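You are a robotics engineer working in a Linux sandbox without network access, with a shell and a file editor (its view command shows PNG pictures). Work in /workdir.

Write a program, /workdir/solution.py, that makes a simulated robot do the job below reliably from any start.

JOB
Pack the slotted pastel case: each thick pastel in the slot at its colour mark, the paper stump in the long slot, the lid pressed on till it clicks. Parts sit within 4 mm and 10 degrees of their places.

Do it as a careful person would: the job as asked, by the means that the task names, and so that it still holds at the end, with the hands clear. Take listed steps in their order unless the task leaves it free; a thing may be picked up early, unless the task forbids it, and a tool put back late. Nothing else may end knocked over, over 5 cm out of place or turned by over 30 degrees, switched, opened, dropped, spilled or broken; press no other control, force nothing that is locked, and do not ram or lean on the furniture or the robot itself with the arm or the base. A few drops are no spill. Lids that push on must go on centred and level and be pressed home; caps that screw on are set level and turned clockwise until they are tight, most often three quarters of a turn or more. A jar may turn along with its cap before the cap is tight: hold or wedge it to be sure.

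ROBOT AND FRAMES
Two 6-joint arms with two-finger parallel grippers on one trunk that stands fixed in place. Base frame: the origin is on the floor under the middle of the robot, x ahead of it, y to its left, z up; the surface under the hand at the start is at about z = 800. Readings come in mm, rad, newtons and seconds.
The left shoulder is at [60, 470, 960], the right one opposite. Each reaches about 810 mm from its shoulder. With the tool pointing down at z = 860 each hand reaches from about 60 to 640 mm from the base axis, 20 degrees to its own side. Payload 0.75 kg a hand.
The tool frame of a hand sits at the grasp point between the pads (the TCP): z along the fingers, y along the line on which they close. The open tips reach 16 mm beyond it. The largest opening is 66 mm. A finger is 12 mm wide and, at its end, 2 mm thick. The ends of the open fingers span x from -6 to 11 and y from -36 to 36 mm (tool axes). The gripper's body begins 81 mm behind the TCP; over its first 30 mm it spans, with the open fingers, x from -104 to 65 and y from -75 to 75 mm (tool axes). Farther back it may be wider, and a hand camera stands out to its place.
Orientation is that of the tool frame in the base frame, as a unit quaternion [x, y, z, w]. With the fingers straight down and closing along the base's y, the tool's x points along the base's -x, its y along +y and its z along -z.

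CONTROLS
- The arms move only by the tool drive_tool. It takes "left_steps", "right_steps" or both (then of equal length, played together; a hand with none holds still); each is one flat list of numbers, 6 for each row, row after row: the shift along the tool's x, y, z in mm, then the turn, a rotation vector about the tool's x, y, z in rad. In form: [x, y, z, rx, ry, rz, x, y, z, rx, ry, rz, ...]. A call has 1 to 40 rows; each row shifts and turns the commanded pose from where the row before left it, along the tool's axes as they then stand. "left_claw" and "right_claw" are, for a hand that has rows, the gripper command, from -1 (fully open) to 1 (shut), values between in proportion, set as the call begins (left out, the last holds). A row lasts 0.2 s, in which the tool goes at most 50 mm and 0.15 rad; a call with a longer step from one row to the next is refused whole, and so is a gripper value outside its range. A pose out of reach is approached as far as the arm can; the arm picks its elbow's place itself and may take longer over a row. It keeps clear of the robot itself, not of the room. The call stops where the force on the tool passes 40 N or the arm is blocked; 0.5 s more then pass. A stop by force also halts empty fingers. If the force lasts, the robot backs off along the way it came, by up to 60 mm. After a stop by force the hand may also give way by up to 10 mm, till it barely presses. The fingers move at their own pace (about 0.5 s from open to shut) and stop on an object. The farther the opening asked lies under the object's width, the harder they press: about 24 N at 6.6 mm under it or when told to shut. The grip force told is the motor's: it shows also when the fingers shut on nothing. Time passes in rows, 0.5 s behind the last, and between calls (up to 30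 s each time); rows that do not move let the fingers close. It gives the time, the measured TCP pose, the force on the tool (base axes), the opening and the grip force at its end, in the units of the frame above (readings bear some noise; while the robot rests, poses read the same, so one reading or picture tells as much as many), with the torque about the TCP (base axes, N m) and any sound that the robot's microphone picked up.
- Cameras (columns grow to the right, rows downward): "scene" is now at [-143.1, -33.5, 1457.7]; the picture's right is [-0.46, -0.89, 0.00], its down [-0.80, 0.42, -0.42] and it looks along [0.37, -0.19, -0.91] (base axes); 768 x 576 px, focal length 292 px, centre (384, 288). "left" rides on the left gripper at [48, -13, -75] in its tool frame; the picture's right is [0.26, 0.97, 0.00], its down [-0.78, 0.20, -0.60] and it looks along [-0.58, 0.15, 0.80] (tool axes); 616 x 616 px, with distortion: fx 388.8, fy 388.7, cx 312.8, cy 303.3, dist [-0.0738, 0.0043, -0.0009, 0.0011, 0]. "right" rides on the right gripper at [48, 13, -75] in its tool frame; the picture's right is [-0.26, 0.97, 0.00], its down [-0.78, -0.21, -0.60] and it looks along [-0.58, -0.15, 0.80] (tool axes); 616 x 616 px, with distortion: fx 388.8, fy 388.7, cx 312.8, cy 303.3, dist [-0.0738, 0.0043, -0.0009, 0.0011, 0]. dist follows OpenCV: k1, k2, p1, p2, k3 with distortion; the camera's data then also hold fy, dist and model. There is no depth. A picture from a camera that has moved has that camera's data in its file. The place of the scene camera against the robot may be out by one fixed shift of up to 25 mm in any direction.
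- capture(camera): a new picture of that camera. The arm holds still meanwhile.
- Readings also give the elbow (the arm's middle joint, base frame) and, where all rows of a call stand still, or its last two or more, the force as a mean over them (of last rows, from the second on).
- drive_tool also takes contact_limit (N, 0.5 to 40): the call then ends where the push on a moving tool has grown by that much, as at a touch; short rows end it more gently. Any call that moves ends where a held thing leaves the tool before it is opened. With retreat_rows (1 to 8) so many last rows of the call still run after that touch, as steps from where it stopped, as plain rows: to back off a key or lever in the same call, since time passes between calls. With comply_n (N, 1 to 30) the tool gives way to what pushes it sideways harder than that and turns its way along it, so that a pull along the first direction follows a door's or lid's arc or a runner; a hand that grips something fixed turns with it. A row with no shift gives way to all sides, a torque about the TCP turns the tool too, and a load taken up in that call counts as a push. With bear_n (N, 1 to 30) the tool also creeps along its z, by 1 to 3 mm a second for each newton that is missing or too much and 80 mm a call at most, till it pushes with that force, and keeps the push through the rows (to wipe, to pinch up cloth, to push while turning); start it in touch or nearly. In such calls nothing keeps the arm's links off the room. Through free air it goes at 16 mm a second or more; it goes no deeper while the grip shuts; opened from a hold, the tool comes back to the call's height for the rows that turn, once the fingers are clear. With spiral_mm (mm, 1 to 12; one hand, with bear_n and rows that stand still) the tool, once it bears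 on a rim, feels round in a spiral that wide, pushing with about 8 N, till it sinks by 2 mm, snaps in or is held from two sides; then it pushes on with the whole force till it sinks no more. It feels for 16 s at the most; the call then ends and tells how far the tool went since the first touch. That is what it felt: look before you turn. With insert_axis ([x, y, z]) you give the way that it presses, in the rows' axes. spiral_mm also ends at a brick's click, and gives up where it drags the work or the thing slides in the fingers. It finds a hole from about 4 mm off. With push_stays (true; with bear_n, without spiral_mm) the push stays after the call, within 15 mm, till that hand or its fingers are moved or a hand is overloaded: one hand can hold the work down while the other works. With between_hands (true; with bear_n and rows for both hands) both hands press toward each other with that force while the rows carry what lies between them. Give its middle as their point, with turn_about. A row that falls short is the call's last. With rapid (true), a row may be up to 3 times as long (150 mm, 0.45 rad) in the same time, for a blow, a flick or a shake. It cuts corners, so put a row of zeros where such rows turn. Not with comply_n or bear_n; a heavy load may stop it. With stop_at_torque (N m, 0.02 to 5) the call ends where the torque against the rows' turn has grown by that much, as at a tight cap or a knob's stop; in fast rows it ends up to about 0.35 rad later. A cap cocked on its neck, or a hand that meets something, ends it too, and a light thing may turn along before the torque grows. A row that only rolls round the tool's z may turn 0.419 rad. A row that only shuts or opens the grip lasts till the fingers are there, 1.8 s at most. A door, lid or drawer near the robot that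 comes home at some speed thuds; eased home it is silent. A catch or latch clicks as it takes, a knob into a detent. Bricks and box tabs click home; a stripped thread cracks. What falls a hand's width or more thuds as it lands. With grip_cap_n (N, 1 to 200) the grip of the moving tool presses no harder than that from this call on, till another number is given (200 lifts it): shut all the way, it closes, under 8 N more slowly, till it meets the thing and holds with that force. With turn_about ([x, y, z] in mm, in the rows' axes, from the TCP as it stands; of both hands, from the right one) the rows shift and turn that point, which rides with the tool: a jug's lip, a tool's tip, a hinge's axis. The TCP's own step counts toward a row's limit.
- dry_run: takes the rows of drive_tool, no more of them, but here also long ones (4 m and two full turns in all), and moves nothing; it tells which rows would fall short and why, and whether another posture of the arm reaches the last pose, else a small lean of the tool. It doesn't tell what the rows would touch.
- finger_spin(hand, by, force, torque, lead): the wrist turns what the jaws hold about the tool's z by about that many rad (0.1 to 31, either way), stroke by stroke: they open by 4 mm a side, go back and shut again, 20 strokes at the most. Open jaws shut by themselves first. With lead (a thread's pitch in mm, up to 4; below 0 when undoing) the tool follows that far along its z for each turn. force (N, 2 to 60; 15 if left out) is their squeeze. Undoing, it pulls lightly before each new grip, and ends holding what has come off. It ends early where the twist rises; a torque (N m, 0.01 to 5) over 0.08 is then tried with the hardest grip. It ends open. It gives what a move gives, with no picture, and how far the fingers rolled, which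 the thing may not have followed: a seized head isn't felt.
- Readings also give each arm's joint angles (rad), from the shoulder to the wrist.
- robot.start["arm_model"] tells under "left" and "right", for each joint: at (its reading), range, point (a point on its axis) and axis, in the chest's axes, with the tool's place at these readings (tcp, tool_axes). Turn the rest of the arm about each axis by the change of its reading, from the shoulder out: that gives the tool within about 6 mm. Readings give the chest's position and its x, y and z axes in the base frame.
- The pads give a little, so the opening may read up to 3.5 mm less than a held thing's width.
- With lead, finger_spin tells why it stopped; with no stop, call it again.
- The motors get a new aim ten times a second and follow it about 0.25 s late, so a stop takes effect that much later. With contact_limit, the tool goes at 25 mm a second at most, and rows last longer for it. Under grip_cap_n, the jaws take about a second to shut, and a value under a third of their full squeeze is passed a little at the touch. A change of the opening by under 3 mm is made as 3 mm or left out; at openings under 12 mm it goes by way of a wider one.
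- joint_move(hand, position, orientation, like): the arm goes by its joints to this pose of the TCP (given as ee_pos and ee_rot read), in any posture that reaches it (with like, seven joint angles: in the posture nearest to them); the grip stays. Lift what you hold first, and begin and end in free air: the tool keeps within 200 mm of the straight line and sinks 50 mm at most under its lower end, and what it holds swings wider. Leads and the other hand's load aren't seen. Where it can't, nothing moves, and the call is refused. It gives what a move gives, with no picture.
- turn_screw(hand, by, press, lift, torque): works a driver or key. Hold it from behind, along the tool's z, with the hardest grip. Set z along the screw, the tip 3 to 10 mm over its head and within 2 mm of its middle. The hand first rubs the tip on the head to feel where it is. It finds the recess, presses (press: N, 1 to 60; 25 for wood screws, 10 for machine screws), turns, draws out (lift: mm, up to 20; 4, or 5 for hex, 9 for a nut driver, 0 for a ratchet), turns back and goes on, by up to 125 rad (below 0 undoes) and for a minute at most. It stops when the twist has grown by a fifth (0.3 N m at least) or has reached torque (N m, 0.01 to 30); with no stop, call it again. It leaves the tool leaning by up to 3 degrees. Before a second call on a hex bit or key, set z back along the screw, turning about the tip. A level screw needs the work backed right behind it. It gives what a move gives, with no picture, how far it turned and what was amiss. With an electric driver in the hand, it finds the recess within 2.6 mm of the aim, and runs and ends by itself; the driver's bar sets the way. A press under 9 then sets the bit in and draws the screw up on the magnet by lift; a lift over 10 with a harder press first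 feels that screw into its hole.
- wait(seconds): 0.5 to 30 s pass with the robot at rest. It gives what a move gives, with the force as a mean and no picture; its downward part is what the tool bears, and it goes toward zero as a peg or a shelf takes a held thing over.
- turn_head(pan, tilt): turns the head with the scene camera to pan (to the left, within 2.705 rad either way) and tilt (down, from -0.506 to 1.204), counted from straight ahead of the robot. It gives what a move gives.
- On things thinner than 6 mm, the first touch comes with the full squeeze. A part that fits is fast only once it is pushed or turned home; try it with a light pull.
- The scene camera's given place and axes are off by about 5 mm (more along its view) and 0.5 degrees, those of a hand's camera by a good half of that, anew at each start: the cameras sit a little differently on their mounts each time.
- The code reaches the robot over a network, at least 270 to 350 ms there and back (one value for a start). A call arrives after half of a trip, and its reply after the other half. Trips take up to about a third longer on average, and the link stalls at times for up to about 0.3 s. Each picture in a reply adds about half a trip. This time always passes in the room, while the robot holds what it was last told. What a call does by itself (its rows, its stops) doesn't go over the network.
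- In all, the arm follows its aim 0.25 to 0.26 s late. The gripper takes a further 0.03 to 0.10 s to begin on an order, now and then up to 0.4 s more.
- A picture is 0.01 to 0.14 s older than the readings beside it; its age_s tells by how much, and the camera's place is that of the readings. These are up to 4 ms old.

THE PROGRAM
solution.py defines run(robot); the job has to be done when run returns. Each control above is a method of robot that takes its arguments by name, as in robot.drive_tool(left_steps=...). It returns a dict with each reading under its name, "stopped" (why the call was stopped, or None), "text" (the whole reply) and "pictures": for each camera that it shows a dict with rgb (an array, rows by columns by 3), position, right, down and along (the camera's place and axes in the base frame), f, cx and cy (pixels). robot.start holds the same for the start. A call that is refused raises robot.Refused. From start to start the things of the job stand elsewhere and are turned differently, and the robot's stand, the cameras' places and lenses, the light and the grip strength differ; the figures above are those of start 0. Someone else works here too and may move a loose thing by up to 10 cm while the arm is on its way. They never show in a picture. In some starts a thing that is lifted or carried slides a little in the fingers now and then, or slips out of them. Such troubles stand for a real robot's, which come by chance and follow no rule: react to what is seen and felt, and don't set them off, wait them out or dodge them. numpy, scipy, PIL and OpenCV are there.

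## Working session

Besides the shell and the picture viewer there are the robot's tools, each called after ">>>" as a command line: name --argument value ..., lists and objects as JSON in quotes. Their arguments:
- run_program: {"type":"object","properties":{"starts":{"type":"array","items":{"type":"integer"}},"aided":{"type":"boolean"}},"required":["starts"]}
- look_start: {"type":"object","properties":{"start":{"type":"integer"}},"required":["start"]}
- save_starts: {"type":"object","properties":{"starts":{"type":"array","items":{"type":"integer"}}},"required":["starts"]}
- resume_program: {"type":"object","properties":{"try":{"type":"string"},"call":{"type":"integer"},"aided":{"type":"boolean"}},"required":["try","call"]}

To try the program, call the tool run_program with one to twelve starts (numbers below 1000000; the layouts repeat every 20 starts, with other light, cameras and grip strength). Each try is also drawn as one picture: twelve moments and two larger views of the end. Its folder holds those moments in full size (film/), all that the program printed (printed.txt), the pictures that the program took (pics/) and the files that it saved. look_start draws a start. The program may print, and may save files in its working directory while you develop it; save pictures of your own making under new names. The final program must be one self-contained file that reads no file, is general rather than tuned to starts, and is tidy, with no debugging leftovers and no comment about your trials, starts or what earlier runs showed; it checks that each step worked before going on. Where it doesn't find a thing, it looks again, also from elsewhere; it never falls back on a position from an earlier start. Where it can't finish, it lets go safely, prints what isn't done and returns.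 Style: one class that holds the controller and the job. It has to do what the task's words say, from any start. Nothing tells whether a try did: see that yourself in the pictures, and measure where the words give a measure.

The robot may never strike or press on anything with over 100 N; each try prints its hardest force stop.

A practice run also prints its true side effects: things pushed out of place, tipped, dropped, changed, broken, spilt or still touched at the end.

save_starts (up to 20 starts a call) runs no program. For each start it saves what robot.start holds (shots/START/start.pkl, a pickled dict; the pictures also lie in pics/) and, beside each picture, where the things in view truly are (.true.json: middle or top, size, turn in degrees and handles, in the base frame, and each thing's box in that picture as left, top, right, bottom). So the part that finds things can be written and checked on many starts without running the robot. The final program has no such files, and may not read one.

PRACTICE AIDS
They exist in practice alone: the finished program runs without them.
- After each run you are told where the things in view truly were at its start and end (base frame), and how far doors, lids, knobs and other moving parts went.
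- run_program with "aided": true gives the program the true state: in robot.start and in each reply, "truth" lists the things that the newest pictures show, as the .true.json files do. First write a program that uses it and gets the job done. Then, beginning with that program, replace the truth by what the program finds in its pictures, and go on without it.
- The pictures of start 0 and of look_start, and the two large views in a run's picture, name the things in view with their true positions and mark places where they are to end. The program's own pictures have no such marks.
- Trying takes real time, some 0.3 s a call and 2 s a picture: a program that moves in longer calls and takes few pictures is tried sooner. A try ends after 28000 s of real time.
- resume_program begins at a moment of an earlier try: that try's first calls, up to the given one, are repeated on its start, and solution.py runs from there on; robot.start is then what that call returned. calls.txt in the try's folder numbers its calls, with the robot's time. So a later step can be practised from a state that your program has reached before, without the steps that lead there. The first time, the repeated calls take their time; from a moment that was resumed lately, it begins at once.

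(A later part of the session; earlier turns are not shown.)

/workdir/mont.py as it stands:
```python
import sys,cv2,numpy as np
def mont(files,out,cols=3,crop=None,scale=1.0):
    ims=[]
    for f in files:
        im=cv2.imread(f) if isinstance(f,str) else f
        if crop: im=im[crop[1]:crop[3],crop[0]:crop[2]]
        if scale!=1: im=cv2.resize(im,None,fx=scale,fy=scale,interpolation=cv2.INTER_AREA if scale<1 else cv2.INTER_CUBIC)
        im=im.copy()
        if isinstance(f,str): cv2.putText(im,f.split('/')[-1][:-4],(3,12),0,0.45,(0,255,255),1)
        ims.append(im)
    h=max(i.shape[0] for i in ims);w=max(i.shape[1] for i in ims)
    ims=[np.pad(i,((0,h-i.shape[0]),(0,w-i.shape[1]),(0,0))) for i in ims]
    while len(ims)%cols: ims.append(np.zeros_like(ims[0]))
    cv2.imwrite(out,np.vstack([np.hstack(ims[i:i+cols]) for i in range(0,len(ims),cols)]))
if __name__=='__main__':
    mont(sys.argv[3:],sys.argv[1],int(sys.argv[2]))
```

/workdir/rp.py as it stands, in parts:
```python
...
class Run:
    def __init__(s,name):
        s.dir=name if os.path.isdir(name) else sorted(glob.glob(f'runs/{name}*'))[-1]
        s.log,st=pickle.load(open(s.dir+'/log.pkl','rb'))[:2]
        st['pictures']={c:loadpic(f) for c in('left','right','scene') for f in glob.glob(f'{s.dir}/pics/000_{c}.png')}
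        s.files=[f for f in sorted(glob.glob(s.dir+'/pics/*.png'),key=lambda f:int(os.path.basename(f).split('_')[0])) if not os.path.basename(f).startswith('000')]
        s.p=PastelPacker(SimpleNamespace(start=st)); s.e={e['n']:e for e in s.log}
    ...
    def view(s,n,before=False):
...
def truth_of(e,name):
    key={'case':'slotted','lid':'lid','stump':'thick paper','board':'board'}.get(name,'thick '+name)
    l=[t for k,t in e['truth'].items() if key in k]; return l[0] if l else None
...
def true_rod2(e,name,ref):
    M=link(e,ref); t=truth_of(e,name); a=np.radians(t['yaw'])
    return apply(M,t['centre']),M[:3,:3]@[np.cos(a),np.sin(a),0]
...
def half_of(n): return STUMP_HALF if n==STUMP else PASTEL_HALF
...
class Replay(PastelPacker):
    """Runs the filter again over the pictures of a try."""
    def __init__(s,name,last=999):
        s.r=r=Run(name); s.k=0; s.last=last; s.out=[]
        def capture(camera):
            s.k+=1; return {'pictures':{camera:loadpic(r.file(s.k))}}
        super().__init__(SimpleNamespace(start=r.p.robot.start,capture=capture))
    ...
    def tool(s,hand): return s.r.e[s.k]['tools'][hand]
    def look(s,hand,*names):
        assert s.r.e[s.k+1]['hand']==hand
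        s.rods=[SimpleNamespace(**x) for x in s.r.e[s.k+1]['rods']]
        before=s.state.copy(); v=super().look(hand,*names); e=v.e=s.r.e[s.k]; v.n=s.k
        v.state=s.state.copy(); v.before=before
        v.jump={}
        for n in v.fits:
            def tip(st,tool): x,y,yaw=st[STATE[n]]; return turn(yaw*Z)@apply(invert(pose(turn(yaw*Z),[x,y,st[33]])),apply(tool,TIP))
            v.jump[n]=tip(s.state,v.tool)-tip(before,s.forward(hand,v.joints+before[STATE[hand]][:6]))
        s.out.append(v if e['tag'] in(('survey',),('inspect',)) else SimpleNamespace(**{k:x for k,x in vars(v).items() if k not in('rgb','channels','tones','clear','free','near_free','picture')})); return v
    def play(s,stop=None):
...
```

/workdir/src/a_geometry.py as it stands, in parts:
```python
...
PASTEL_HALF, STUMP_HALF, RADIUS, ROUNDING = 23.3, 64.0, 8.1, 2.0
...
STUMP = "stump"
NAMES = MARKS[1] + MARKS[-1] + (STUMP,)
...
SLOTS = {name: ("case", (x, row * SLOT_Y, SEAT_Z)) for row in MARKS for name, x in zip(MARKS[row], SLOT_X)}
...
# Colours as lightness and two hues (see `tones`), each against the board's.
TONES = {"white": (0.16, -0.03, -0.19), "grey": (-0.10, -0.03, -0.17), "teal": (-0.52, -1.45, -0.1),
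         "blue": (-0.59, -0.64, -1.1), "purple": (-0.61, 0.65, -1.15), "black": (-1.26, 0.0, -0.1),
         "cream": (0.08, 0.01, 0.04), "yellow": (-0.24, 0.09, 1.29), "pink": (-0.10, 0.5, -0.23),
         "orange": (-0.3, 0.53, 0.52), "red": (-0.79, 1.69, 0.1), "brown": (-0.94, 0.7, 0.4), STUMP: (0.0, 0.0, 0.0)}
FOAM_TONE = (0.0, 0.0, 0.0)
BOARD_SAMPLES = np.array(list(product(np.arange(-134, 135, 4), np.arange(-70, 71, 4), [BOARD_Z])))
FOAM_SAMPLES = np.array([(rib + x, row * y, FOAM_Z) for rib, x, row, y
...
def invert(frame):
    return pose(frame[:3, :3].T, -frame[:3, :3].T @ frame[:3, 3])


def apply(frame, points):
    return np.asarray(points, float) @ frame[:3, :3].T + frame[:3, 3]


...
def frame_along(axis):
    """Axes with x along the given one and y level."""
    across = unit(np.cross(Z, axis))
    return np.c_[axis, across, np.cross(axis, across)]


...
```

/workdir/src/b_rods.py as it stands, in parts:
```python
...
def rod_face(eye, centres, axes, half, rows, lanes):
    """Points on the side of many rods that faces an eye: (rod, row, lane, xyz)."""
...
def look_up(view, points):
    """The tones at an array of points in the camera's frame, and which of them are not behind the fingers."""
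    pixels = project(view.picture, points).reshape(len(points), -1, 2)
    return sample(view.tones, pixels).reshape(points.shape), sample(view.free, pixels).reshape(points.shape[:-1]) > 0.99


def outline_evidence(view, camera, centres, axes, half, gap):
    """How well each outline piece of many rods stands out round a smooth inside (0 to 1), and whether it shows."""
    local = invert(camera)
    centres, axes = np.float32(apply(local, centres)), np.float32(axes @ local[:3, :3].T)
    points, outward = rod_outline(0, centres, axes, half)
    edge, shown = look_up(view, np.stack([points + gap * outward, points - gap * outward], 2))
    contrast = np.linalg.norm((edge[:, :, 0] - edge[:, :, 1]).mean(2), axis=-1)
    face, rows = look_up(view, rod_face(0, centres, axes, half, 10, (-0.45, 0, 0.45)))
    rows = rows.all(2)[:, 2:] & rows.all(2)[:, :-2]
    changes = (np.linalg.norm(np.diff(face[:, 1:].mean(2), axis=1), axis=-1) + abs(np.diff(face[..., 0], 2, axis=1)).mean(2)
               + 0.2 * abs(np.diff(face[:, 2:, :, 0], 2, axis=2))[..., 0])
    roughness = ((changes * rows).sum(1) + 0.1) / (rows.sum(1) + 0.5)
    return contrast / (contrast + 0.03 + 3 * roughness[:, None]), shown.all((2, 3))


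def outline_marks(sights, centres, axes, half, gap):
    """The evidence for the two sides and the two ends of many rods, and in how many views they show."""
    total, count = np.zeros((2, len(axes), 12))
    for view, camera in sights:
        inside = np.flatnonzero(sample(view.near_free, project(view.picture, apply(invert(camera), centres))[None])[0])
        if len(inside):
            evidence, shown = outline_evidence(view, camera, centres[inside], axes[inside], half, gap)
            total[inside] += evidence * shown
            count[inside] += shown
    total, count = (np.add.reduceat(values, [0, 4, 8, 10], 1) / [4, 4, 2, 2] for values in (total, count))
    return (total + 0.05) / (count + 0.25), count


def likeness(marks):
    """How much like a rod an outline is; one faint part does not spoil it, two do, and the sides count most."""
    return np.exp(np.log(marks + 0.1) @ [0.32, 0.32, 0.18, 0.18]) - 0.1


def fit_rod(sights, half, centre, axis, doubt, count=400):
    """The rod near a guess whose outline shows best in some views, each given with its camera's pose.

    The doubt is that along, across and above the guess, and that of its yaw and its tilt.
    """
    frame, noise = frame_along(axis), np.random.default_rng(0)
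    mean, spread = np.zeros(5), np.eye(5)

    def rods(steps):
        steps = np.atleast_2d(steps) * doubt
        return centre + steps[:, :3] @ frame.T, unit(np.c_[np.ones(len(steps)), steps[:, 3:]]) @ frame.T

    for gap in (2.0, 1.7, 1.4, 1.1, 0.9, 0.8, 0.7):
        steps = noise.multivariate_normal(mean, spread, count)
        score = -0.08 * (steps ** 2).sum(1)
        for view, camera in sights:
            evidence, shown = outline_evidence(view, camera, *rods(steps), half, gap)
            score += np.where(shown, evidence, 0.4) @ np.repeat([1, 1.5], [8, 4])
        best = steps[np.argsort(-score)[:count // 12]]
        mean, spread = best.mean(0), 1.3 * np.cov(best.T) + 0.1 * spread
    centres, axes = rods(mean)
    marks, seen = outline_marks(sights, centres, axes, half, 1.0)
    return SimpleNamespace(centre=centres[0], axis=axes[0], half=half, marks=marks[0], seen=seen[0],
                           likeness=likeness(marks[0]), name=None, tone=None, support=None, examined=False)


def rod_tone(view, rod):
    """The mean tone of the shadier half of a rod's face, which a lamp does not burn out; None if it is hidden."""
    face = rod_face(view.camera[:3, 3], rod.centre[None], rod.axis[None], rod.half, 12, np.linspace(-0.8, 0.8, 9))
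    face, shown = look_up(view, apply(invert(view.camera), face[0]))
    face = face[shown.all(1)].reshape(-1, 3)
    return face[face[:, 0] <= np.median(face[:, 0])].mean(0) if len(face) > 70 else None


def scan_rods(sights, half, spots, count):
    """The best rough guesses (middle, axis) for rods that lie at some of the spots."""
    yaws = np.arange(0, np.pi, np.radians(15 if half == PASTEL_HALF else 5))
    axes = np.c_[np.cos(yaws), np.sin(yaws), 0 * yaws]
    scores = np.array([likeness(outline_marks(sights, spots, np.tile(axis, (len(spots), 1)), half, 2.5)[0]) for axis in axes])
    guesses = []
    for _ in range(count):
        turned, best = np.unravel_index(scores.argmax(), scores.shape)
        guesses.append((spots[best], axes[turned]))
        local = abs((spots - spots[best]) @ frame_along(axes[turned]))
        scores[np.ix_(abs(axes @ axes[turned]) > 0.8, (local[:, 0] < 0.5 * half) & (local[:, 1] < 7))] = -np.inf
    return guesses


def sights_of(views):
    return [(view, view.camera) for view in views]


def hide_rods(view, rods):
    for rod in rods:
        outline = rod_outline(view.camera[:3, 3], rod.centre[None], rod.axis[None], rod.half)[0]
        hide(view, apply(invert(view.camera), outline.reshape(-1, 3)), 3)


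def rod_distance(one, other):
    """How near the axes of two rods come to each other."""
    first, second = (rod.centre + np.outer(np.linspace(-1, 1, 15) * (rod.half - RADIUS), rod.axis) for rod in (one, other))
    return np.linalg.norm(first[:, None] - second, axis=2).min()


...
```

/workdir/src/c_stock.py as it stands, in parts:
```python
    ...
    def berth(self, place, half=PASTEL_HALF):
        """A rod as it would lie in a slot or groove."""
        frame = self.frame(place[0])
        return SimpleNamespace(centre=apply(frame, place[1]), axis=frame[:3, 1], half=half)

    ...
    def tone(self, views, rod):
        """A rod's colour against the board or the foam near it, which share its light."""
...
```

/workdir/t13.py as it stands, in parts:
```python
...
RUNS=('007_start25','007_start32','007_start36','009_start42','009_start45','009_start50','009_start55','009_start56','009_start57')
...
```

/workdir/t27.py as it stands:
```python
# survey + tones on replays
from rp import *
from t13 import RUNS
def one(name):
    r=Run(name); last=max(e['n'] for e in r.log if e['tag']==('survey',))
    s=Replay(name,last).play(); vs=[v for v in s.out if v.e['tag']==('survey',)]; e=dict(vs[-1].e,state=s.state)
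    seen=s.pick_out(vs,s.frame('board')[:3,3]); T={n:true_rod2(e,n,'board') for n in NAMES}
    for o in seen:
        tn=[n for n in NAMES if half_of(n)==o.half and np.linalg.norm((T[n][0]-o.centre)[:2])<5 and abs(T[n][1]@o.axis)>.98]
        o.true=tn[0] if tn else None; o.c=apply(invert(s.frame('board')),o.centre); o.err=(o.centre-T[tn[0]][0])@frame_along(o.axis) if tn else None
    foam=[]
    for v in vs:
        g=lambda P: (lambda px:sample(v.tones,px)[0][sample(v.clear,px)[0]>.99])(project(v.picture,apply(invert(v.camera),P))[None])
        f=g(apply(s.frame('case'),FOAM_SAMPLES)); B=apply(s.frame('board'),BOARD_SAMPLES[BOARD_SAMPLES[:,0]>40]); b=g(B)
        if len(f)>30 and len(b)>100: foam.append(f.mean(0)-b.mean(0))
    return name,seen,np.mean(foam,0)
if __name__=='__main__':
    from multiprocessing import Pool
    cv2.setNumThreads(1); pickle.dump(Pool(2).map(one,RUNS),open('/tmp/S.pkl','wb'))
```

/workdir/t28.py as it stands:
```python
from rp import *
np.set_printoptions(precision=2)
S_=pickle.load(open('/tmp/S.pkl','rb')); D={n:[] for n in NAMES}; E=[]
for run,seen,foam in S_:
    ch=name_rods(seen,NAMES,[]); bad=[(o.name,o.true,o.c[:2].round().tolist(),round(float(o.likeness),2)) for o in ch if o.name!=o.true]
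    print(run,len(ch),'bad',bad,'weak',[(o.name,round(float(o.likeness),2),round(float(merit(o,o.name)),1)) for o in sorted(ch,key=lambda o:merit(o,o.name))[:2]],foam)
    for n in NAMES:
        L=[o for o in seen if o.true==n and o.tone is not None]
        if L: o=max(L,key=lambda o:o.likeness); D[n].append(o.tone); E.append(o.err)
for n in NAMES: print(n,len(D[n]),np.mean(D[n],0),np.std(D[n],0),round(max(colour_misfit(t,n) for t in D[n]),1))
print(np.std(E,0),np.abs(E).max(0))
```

View /tmp/m.png

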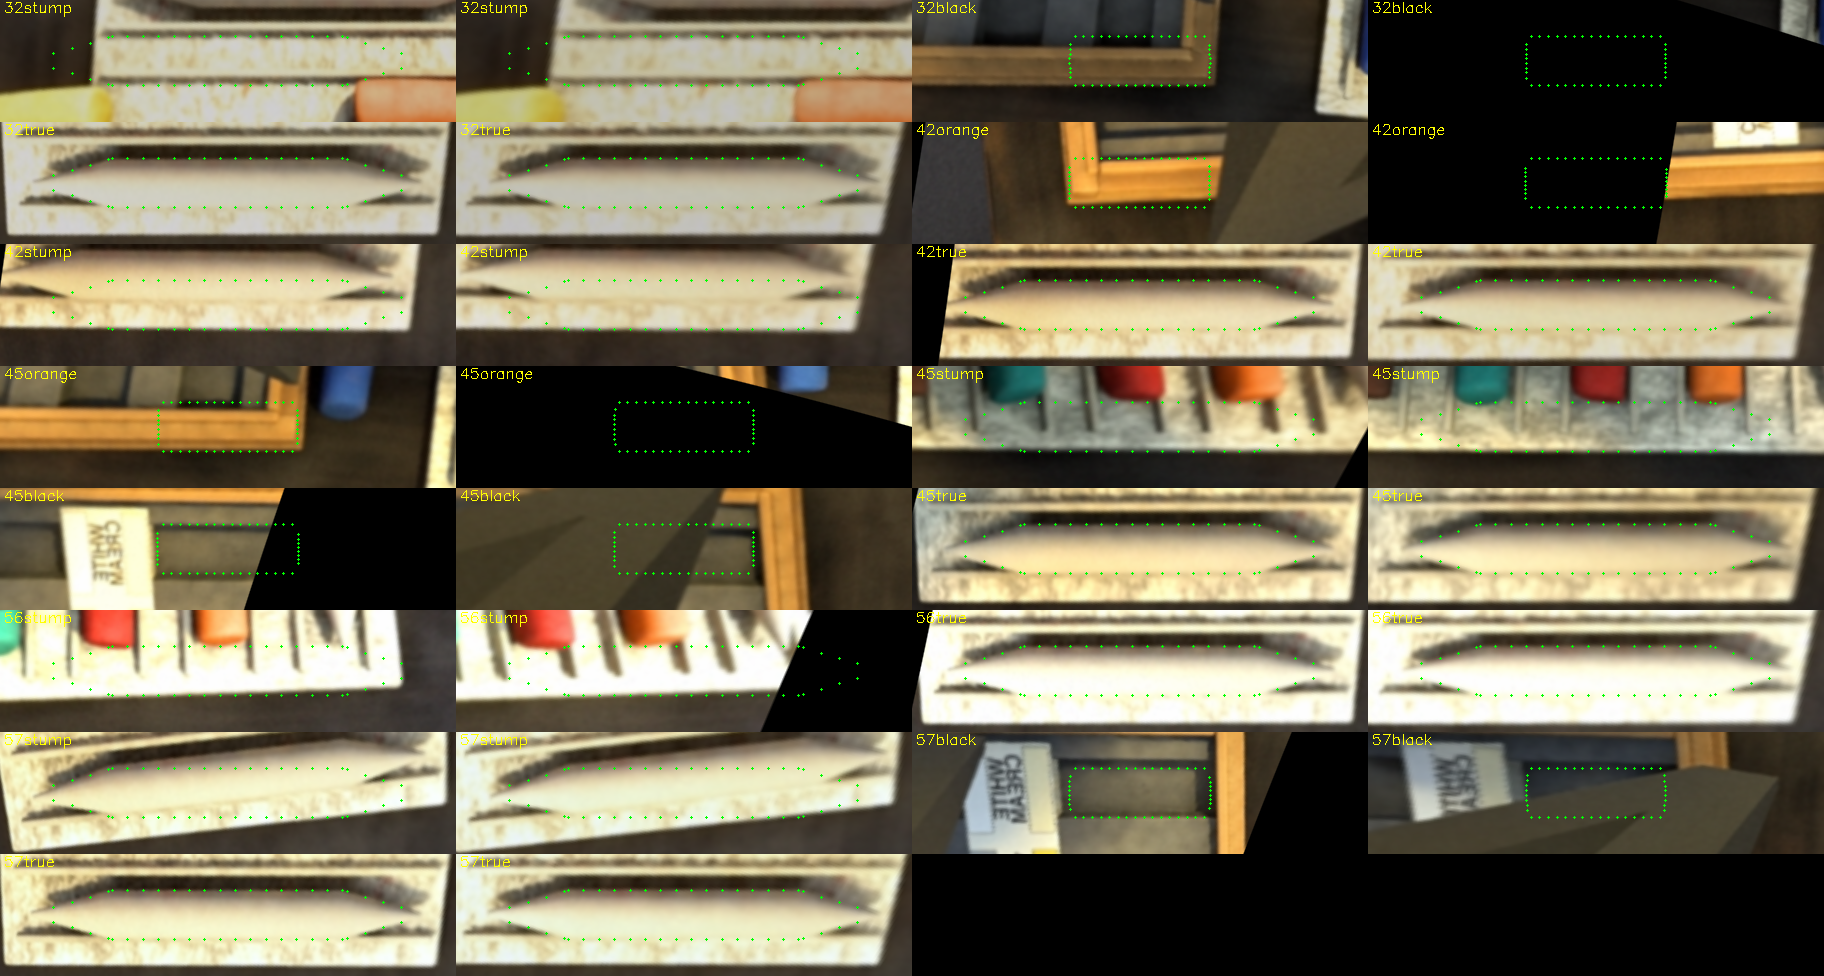

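```bash
cd /workdir && cat >> rp.py <<'E'
def recache(name):
    """Writes log2.pkl: the log with cameras and states from the present filter."""
    s=Replay(name).play(); by={v.n:v for v in s.out}; log=[]
    for e in s.r.log:
        if e['n'] in by: v=by[e['n']]; log.append(dict(e,camera=v.camera,tool=v.tool,state=v.state,fits=list(v.fits)))
    st={k:v for k,v in s.robot.start.items() if k!='pictures'}
    pickle.dump((log,st),open(s.r.dir+'/log2.pkl','wb'))
E
sed -i "s#s.log,st=pickle.load(open(s.dir+'/log.pkl','rb'))\[:2\]#s.log,st=pickle.load(open(s.dir+('/log2.pkl' if new and os.path.exists(s.dir+'/log2.pkl') else '/log.pkl'),'rb'))[:2]#; s#def __init__(s,name):#def __init__(s,name,new=True):#; s#s.r=r=Run(name); s.k=0#s.r=r=Run(name,False); s.k=0#" rp.py
cat > q.py <<'E'
from rp import *
from t13 import RUNS
if __name__=='__main__':
    from multiprocessing import Pool
    cv2.setNumThreads(1); Pool(2).map(recache,RUNS,1)
E
OMP_NUM_THREADS=1 timeout 570 python3 q.py; ls runs/*/log2.pkl | wc -l
```

```text
0multiprocessing.pool.RemoteTraceback: 
"""
Traceback (most recent call last):
  File "/workdir/rp.py", line 89, in recache
    s=Replay(name).play(); by={v.n:v for v in s.out}; log=[]
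  File "/workdir/rp.py", line 77, in play
    if e['tag'] or e['names']: s.look(h,*e['names'])
                               ~~~~~~^^^^^^^^^^^^^^^
  File "/workdir/rp.py", line 65, in look
    before=s.state.copy(); v=super().look(hand,*names); e=v.e=s.r.e[s.k]; v.n=s.k
                             ~~~~~~~~~~~~^^^^^^^^^^^^^
  File "/workdir/solution.py", line 782, in look
    self.track(view, name)
    ~~~~~~~~~~^^^^^^^^^^^^
  File "/workdir/solution.py", line 854, in track
    self.accept(view, name, fit)
    ~~~~~~~~~~~^^^^^^^^^^^^^^^^^
  File "/workdir/solution.py", line 840, in accept
    if rod.support:
       ^^^^^^^^^^^
AttributeError: 'types.SimpleNamespace' object has no attribute 'support'
"""

The above exception was the direct cause of the following exception:

Traceback (most recent call last):
  File "/workdir/q.py", line 5, in <module>
    cv2.setNumThreads(1); Pool(2).map(recache,RUNS,1)
                          ~~~~~~~~~~~^^^^^^^^^^^^^^^^
AttributeError: 'types.SimpleNamespace' object has no attribute 'support'
ls: cannot access 'runs/*/log2.pkl': No such file or directory
```

```bash
cd /workdir && sed -i "s/s.rods=\[SimpleNamespace(\*\*x) for x/s.rods=[SimpleNamespace(**dict(x,support=None)) for x/" rp.py && OMP_NUM_THREADS=1 timeout 570 python3 q.py; ls runs/*/log2.pkl | wc -l
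python3 - <<'E'
b=open('src/b_rods.py').read()
old=b[b.index("    contrast = np.linalg.norm((edge"):b.index("def outline_marks")]
b=b.replace(old,'''    contrast = np.minimum(np.linalg.norm((edge[:, :, 0] - edge[:, :, 1]).mean(2), axis=-1), 0.6)
    unrest = np.linalg.norm(np.diff(edge[:, :, 1], 2, axis=2), axis=-1).mean(2)
    face, rows = look_up(view, rod_face(0, centres, axes, half, 10 if half == PASTEL_HALF else 22, (-0.45, 0, 0.45)))
    rows = rows.all(2)[:, 2:] & rows.all(2)[:, :-2]
    changes = (np.linalg.norm(np.diff(face[:, 1:].mean(2), axis=1), axis=-1) + abs(np.diff(face[..., 0], 2, axis=1)).mean(2)
               + 0.2 * abs(np.diff(face[:, 2:, :, 0], 2, axis=2))[..., 0])
    roughness = ((changes * rows).sum(1) + 0.1) / (rows.sum(1) + 0.5)
    return contrast / (contrast + 0.02 + 2.5 * roughness[:, None] + 0.5 * unrest), shown.all((2, 3))


''')
old=b[b.index("def likeness"):b.index("def fit_rod")]
b=b.replace(old,'''def likeness(marks, half):
    """How much like a rod an outline is.  A pastel shows mostly by its sides, the stump by its cones."""
    marks = np.concatenate([np.sort(marks[..., :2]), marks[..., 2:]], -1)
    weights = (0.3, 0.3, 0.2, 0.2) if half == PASTEL_HALF else (0.08, 0.32, 0.3, 0.3)
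    return np.exp(np.log(marks + 0.1) @ weights) - 0.1


''')
b=b.replace("likeness=likeness(marks[0])","likeness=likeness(marks[0], half)")
b=b.replace("""    scores = np.array([likeness(outline_marks(sights, spots, np.tile(axis, (len(spots), 1)), half, 2.5)[0]) for axis in axes])
""","""    scores = likeness(np.array([outline_marks(sights, spots, np.tile(axis, (len(spots), 1)), half, 2.5)[0]
                                for axis in axes]), half)
""")
b=b.replace("return (total + 0.05) / (count + 0.25), count","return (total + 0.06) / (count + 0.4), count")
open('src/b_rods.py','w').write(b)
a=open('src/a_geometry.py').read()
old=a[a.index('TONES = {'):a.index('BOARD_SAMPLES')]
a=a.replace(old,'''TONES = {"white": (0.19, -0.04, -0.19), "grey": (-0.15, -0.03, -0.17), "teal": (-0.55, -1.38, -0.06),
         "blue": (-0.64, -0.6, -1.14), "purple": (-0.69, 0.66, -1.17), "black": (-1.15, 0.05, -0.09),
         "cream": (0.09, 0.01, 0.05), "yellow": (-0.25, 0.09, 1.3), "pink": (-0.09, 0.5, -0.21),
         "orange": (-0.52, 0.85, 0.91), "red": (-0.86, 1.7, 0.1), "brown": (-1.03, 0.68, 0.37),
         STUMP: (-0.15, 0.03, -0.11)}
FOAM_TONE = (-0.4, 0.02, -0.08)
''')
open('src/a_geometry.py','w').write(a)
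E
./build.sh src/z_aided.py
python3 - <<'E'
t=open('/workdir/t27.py').read()
t=t.replace("""    r=Run(name); last=max(e['n'] for e in r.log if e['tag']==('survey',))
    s=Replay(name,last).play(); vs=[v for v in s.out if v.e['tag']==('survey',)]; e=dict(vs[-1].e,state=s.state)
""","""    r=Run(name); es=[e for e in r.log if e['tag']==('survey',)]; vs=[r.view(e['n']) for e in es]; e=es[-1]; s=r.p
""")
open('/workdir/t27.py','w').write(t)
t=open('/workdir/t28.py').read()
t=t.replace("""    for n in NAMES:
        L=""","""    tr=[o for o in seen if o.true]; fa=sorted([o for o in seen if all(rod_distance(o,t)>12 for t in tr)],key=lambda o:-o.likeness)
    print('     true',sorted([(round(float(max(o.likeness for o in tr if o.true==n)),2),n) for n in {o.true for o in tr}])[:3],'false',[f"{o.likeness:.2f}@{o.c[0]:.0f},{o.c[1]:.0f}{'S' if o.half>30 else ''}" for o in fa[:4]],'S',[f"{o.likeness:.2f}{'T' if o.true else ''}" for o in sorted(seen,key=lambda o:-o.likeness) if o.half>30][:3])
    for n in NAMES:
        L=""").replace(",foam)",")").replace("for n in NAMES: print(n","for n in NAMES[:0]: print(n")
open('/workdir/t28.py','w').write(t)
E
```

```text
9
```

```bash
cd /workdir && OMP_NUM_THREADS=1 timeout 550 python3 t27.py && python3 t28.py
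```

```text
007_start25 13 bad [] weak [('black', 0.44, 7.0), ('cream', 0.46, 7.8)]
     true [(0.44, 'black'), (0.46, 'brown'), (0.46, 'cream')] false ['0.41@-65,82S', '0.41@-65,82S', '0.38@198,33S', '0.38@216,-27'] S ['0.50T', '0.41', '0.41']
007_start32 13 bad [('black', None, [110.0, 169.0], 0.33)] weak [('black', 0.33, 1.8), ('grey', 0.5, 8.8)]
     true [(0.31, 'black'), (0.49, 'brown'), (0.5, 'grey')] false ['0.37@6,-52', '0.34@-147,13S', '0.34@-93,44', '0.33@191,26S'] S ['0.57T', '0.48', '0.38']
007_start36 13 bad [] weak [('stump', 0.53, 7.4), ('black', 0.45, 7.5)]
     true [(0.45, 'black'), (0.49, 'brown'), (0.5, 'teal')] false ['0.44@-97,82S', '0.44@215,48', '0.42@-83,82S', '0.41@193,25S'] S ['0.53T', '0.44', '0.42']
009_start42 13 bad [] weak [('black', 0.33, 4.2), ('cream', 0.43, 7.5)]
     true [(0.33, 'black'), (0.43, 'cream'), (0.45, 'brown')] false ['0.39@201,-86', '0.36@204,-37', '0.35@-58,82S', '0.35@-89,82S'] S ['0.57T', '0.39', '0.35']
009_start45 13 bad [('black', None, [217.0, -27.0], 0.43)] weak [('black', 0.43, 6.2), ('grey', 0.49, 7.9)]
     true [(0.37, 'black'), (0.46, 'cream'), (0.47, 'brown')] false ['0.43@217,-27', '0.41@219,50', '0.41@-70,82S', '0.39@207,-58'] S ['0.56T', '0.43', '0.41']
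009_start50 13 bad [('black', None, [208.0, 31.0], 0.44)] weak [('black', 0.44, 6.7), ('stump', 0.51, 7.4)]
     true [(0.42, 'black'), (0.45, 'teal'), (0.46, 'brown')] false ['0.44@208,31', '0.42@205,29', '0.39@185,57S', '0.39@213,110'] S ['0.51T', '0.45', '0.39']
009_start55 13 bad [('stump', None, [-121.0, -4.0], 0.5)] weak [('stump', 0.5, 5.6), ('black', 0.43, 7.6)]
     true [(0.43, 'black'), (0.48, 'cream'), (0.48, 'red')] false ['0.50@-121,-4S', '0.45@-31,161S', '0.43@-145,166S', '0.41@-73,163S'] S ['0.50', '0.45', '0.43']
009_start56 13 bad [] weak [('black', 0.44, 7.4), ('stump', 0.51, 8.5)]
     true [(0.44, 'black'), (0.47, 'teal'), (0.48, 'brown')] false ['0.45@214,48', '0.40@-93,40', '0.40@-83,82S', '0.40@-55,49'] S ['0.53', '0.51T', '0.40']
009_start57 13 bad [('black', None, [198.0, 17.0], 0.48)] weak [('black', 0.48, 7.5), ('brown', 0.44, 7.7)]
     true [(0.3, 'black'), (0.44, 'brown'), (0.45, 'cream')] false ['0.48@215,18', '0.48@198,17', '0.38@177,63S', '0.37@-185,-143S'] S ['0.56T', '0.44', '0.38']
[1.21 0.75 1.  ] [4.14 2.32 4.29]
```

```bash
cd /workdir && cat > t30.py <<'E'
from rp import *
from t13 import RUNS
np.set_printoptions(precision=2)
def feats(p,vs,n):
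    b=p.berth(SLOTS[n],half_of(n)); f=fit_rod(sights_of(vs),b.half,b.centre,b.axis,(2,1.2,1,.03,.02),150)
    hi=[]
    for v in vs:
        face,sh=look_up(v,apply(invert(v.camera),rod_face(v.camera[:3,3],f.centre[None],f.axis[None],f.half,12,np.linspace(-.8,.8,9))[0]))
        t=rod_tone(v,f)
        if t is not None: L=face[sh.all(1)].reshape(-1,3)[:,0]; hi.append(L[L>=np.median(L)].mean()-t[0])
    t=p.tone(vs,f)
    return None if t is None or f.seen.min()<.7 else np.r_[f.likeness,t,t[0]+np.mean(hi),(f.centre-b.centre)@frame_along(b.axis)]
def one(name):
    r=Run(name); p=r.p; out=[]
    def rods(e): return [SimpleNamespace(**x) for x in e['rods']]
    for kind,es in [('prep',[e for e in r.log if e['hand']=='right' and e['n']<9 and e['fits']==['case']]),('insp',[e for e in r.log if e['tag']==('inspect',)])]+[('seat',[e]) for e in r.log if e['tag'] and e['tag'][0]=='seat' and e['fits']]:
        if not es: continue
        vs=[r.view(e['n']) for e in es]; e=es[-1]
        for v in vs: hide_rods(v,rods(e))
        for n in NAMES:
            t=truth_of(e,n) if kind!='prep' else None; filled=bool(t) and np.linalg.norm(true_rod2(e,n,'case')[0]-p.berth(SLOTS[n]).centre)<4.5
            if kind=='seat' and filled and n!=e['tag'][1]: continue
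            if kind=='seat' and not filled and (NAMES.index(n)<=NAMES.index(e['tag'][1]) or np.linalg.norm((p.berth(SLOTS[n]).centre-vs[0].tool[:3,3])[:2])>45): continue
            f=feats(p,vs,n)
            if f is not None: out.append((name,kind,n,filled,f))
    return out
if __name__=='__main__':
    from multiprocessing import Pool
    cv2.setNumThreads(1); O=sum(Pool(2).map(one,('009_start50','009_start55','009_start56','009_start57','007_start25','007_start32'),1),[]); pickle.dump(O,open('/tmp/O.pkl','wb'))
    for kind in('insp','seat'):
        for n in NAMES:
            A=np.array([o[4] for o in O if o[1:4]==(kind,n,True)])
            if len(A): print(kind,n.ljust(6),len(A),'like',A[:,0].min().round(2),A[:,0].max().round(2),'dtone',A[:,1:4].mean(0)-TONES[n],A[:,1:4].std(0),'hi',A[:,4].min().round(2),A[:,4].max().round(2))
    for kind in('prep','seat'):
        A=np.array([o[4] for o in O if o[1]==kind and not o[3]]); print('empty',kind,len(A),'\n',np.percentile(A[:,:5],(0,5,50,95,100),0).T)
E
OMP_NUM_THREADS=1 timeout 550 python3 t30.py
```

```text
insp white  4 like 0.63 0.68 dtone [ 0.03 -0.04 -0.08] [0.03 0.04 0.07] hi 0.38 0.42
insp grey   4 like 0.57 0.58 dtone [ 0.08 -0.02 -0.01] [0.05 0.04 0.09] hi 0.17 0.28
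insp teal   4 like 0.5 0.54 dtone [-0.02 -0.05 -0.07] [0.11 0.02 0.04] hi -0.24 -0.12
insp blue   3 like 0.49 0.53 dtone [ 0.01 -0.04 -0.04] [0.03 0.05 0.07] hi -0.31 -0.16
insp purple 4 like 0.51 0.54 dtone [ 0.11 -0.02  0.02] [0.04 0.02 0.03] hi -0.28 -0.15
insp black  3 like 0.42 0.46 dtone [-0.05 -0.01 -0.04] [0.08 0.02 0.02] hi -0.94 -0.79
insp cream  4 like 0.51 0.65 dtone [ 0.1  -0.05  0.03] [0.02 0.07 0.11] hi 0.33 0.39
insp yellow 4 like 0.42 0.53 dtone [ 0.08 -0.05 -0.03] [0.15 0.14 0.29] hi 0.08 0.25
insp pink   4 like 0.54 0.59 dtone [-0.03 -0.03 -0.03] [0.08 0.13 0.1 ] hi 0.21 0.26
insp orange 4 like 0.45 0.49 dtone [ 0.   -0.    0.01] [0.03 0.11 0.19] hi -0.15 0.02
insp red    4 like 0.44 0.48 dtone [0.1  0.04 0.07] [0.08 0.04 0.05] hi -0.44 -0.3
insp brown  4 like 0.34 0.5 dtone [ 0.12 -0.   -0.01] [0.05 0.02 0.03] hi -0.64 -0.48
insp stump  3 like 0.61 0.64 dtone [ 0.24 -0.03  0.05] [0.02 0.02 0.01] hi 0.28 0.32
seat white  2 like 0.62 0.63 dtone [-0.15 -0.07 -0.19] [0.09 0.   0.  ] hi 0.09 0.27
seat grey   3 like 0.46 0.51 dtone [-0.01 -0.03 -0.07] [0.02 0.01 0.02] hi 0.13 0.18
seat teal   4 like 0.44 0.45 dtone [ 0.04 -0.09 -0.06] [0.1  0.03 0.05] hi -0.26 -0.17
seat blue   1 like 0.36 0.36 dtone [-0.04 -0.14 -0.09] [0. 0. 0.] hi -0.22 -0.22
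seat purple 3 like 0.41 0.43 dtone [0.19 0.   0.06] [0.14 0.02 0.13] hi -0.34 -0.05
seat cream  2 like 0.54 0.55 dtone [ 0.01 -0.02  0.04] [0.21 0.06 0.13] hi 0.13 0.45
seat yellow 2 like 0.42 0.5 dtone [ 0.04 -0.07 -0.19] [0.17 0.04 0.62] hi 0.08 0.19
seat pink   2 like 0.48 0.51 dtone [ 0.02 -0.15 -0.  ] [0.04 0.06 0.04] hi 0.2 0.21
seat orange 3 like 0.35 0.39 dtone [ 0.01 -0.08  0.01] [0.13 0.08 0.09] hi -0.06 -0.01
seat red    2 like 0.41 0.43 dtone [ 0.05  0.07 -0.01] [0.   0.01 0.01] hi -0.53 -0.5
seat brown  3 like 0.35 0.4 dtone [ 0.11 -0.01 -0.04] [0.07 0.03 0.02] hi -0.64 -0.53
seat stump  1 like 0.65 0.65 dtone [ 0.18 -0.08 -0.1 ] [0. 0. 0.] hi 0.18 0.18
empty prep 72 
 [[ 0.22  0.25  0.32  0.39  0.43]
 [-1.3  -1.17 -0.93 -0.68 -0.48]
 [-0.07 -0.03  0.03  0.12  0.19]
 [-0.25 -0.2  -0.07  0.06  0.19]
 [-0.68 -0.62 -0.52 -0.37 -0.28]]
empty seat 12 
 [[ 0.29  0.32  0.43  0.46  0.46]
 [-1.22 -1.13 -0.72 -0.66 -0.65]
 [-0.06 -0.04 -0.    0.01  0.01]
 [-0.3  -0.24 -0.14 -0.1  -0.09]
 [-0.6  -0.59 -0.45 -0.41 -0.4 ]]
```

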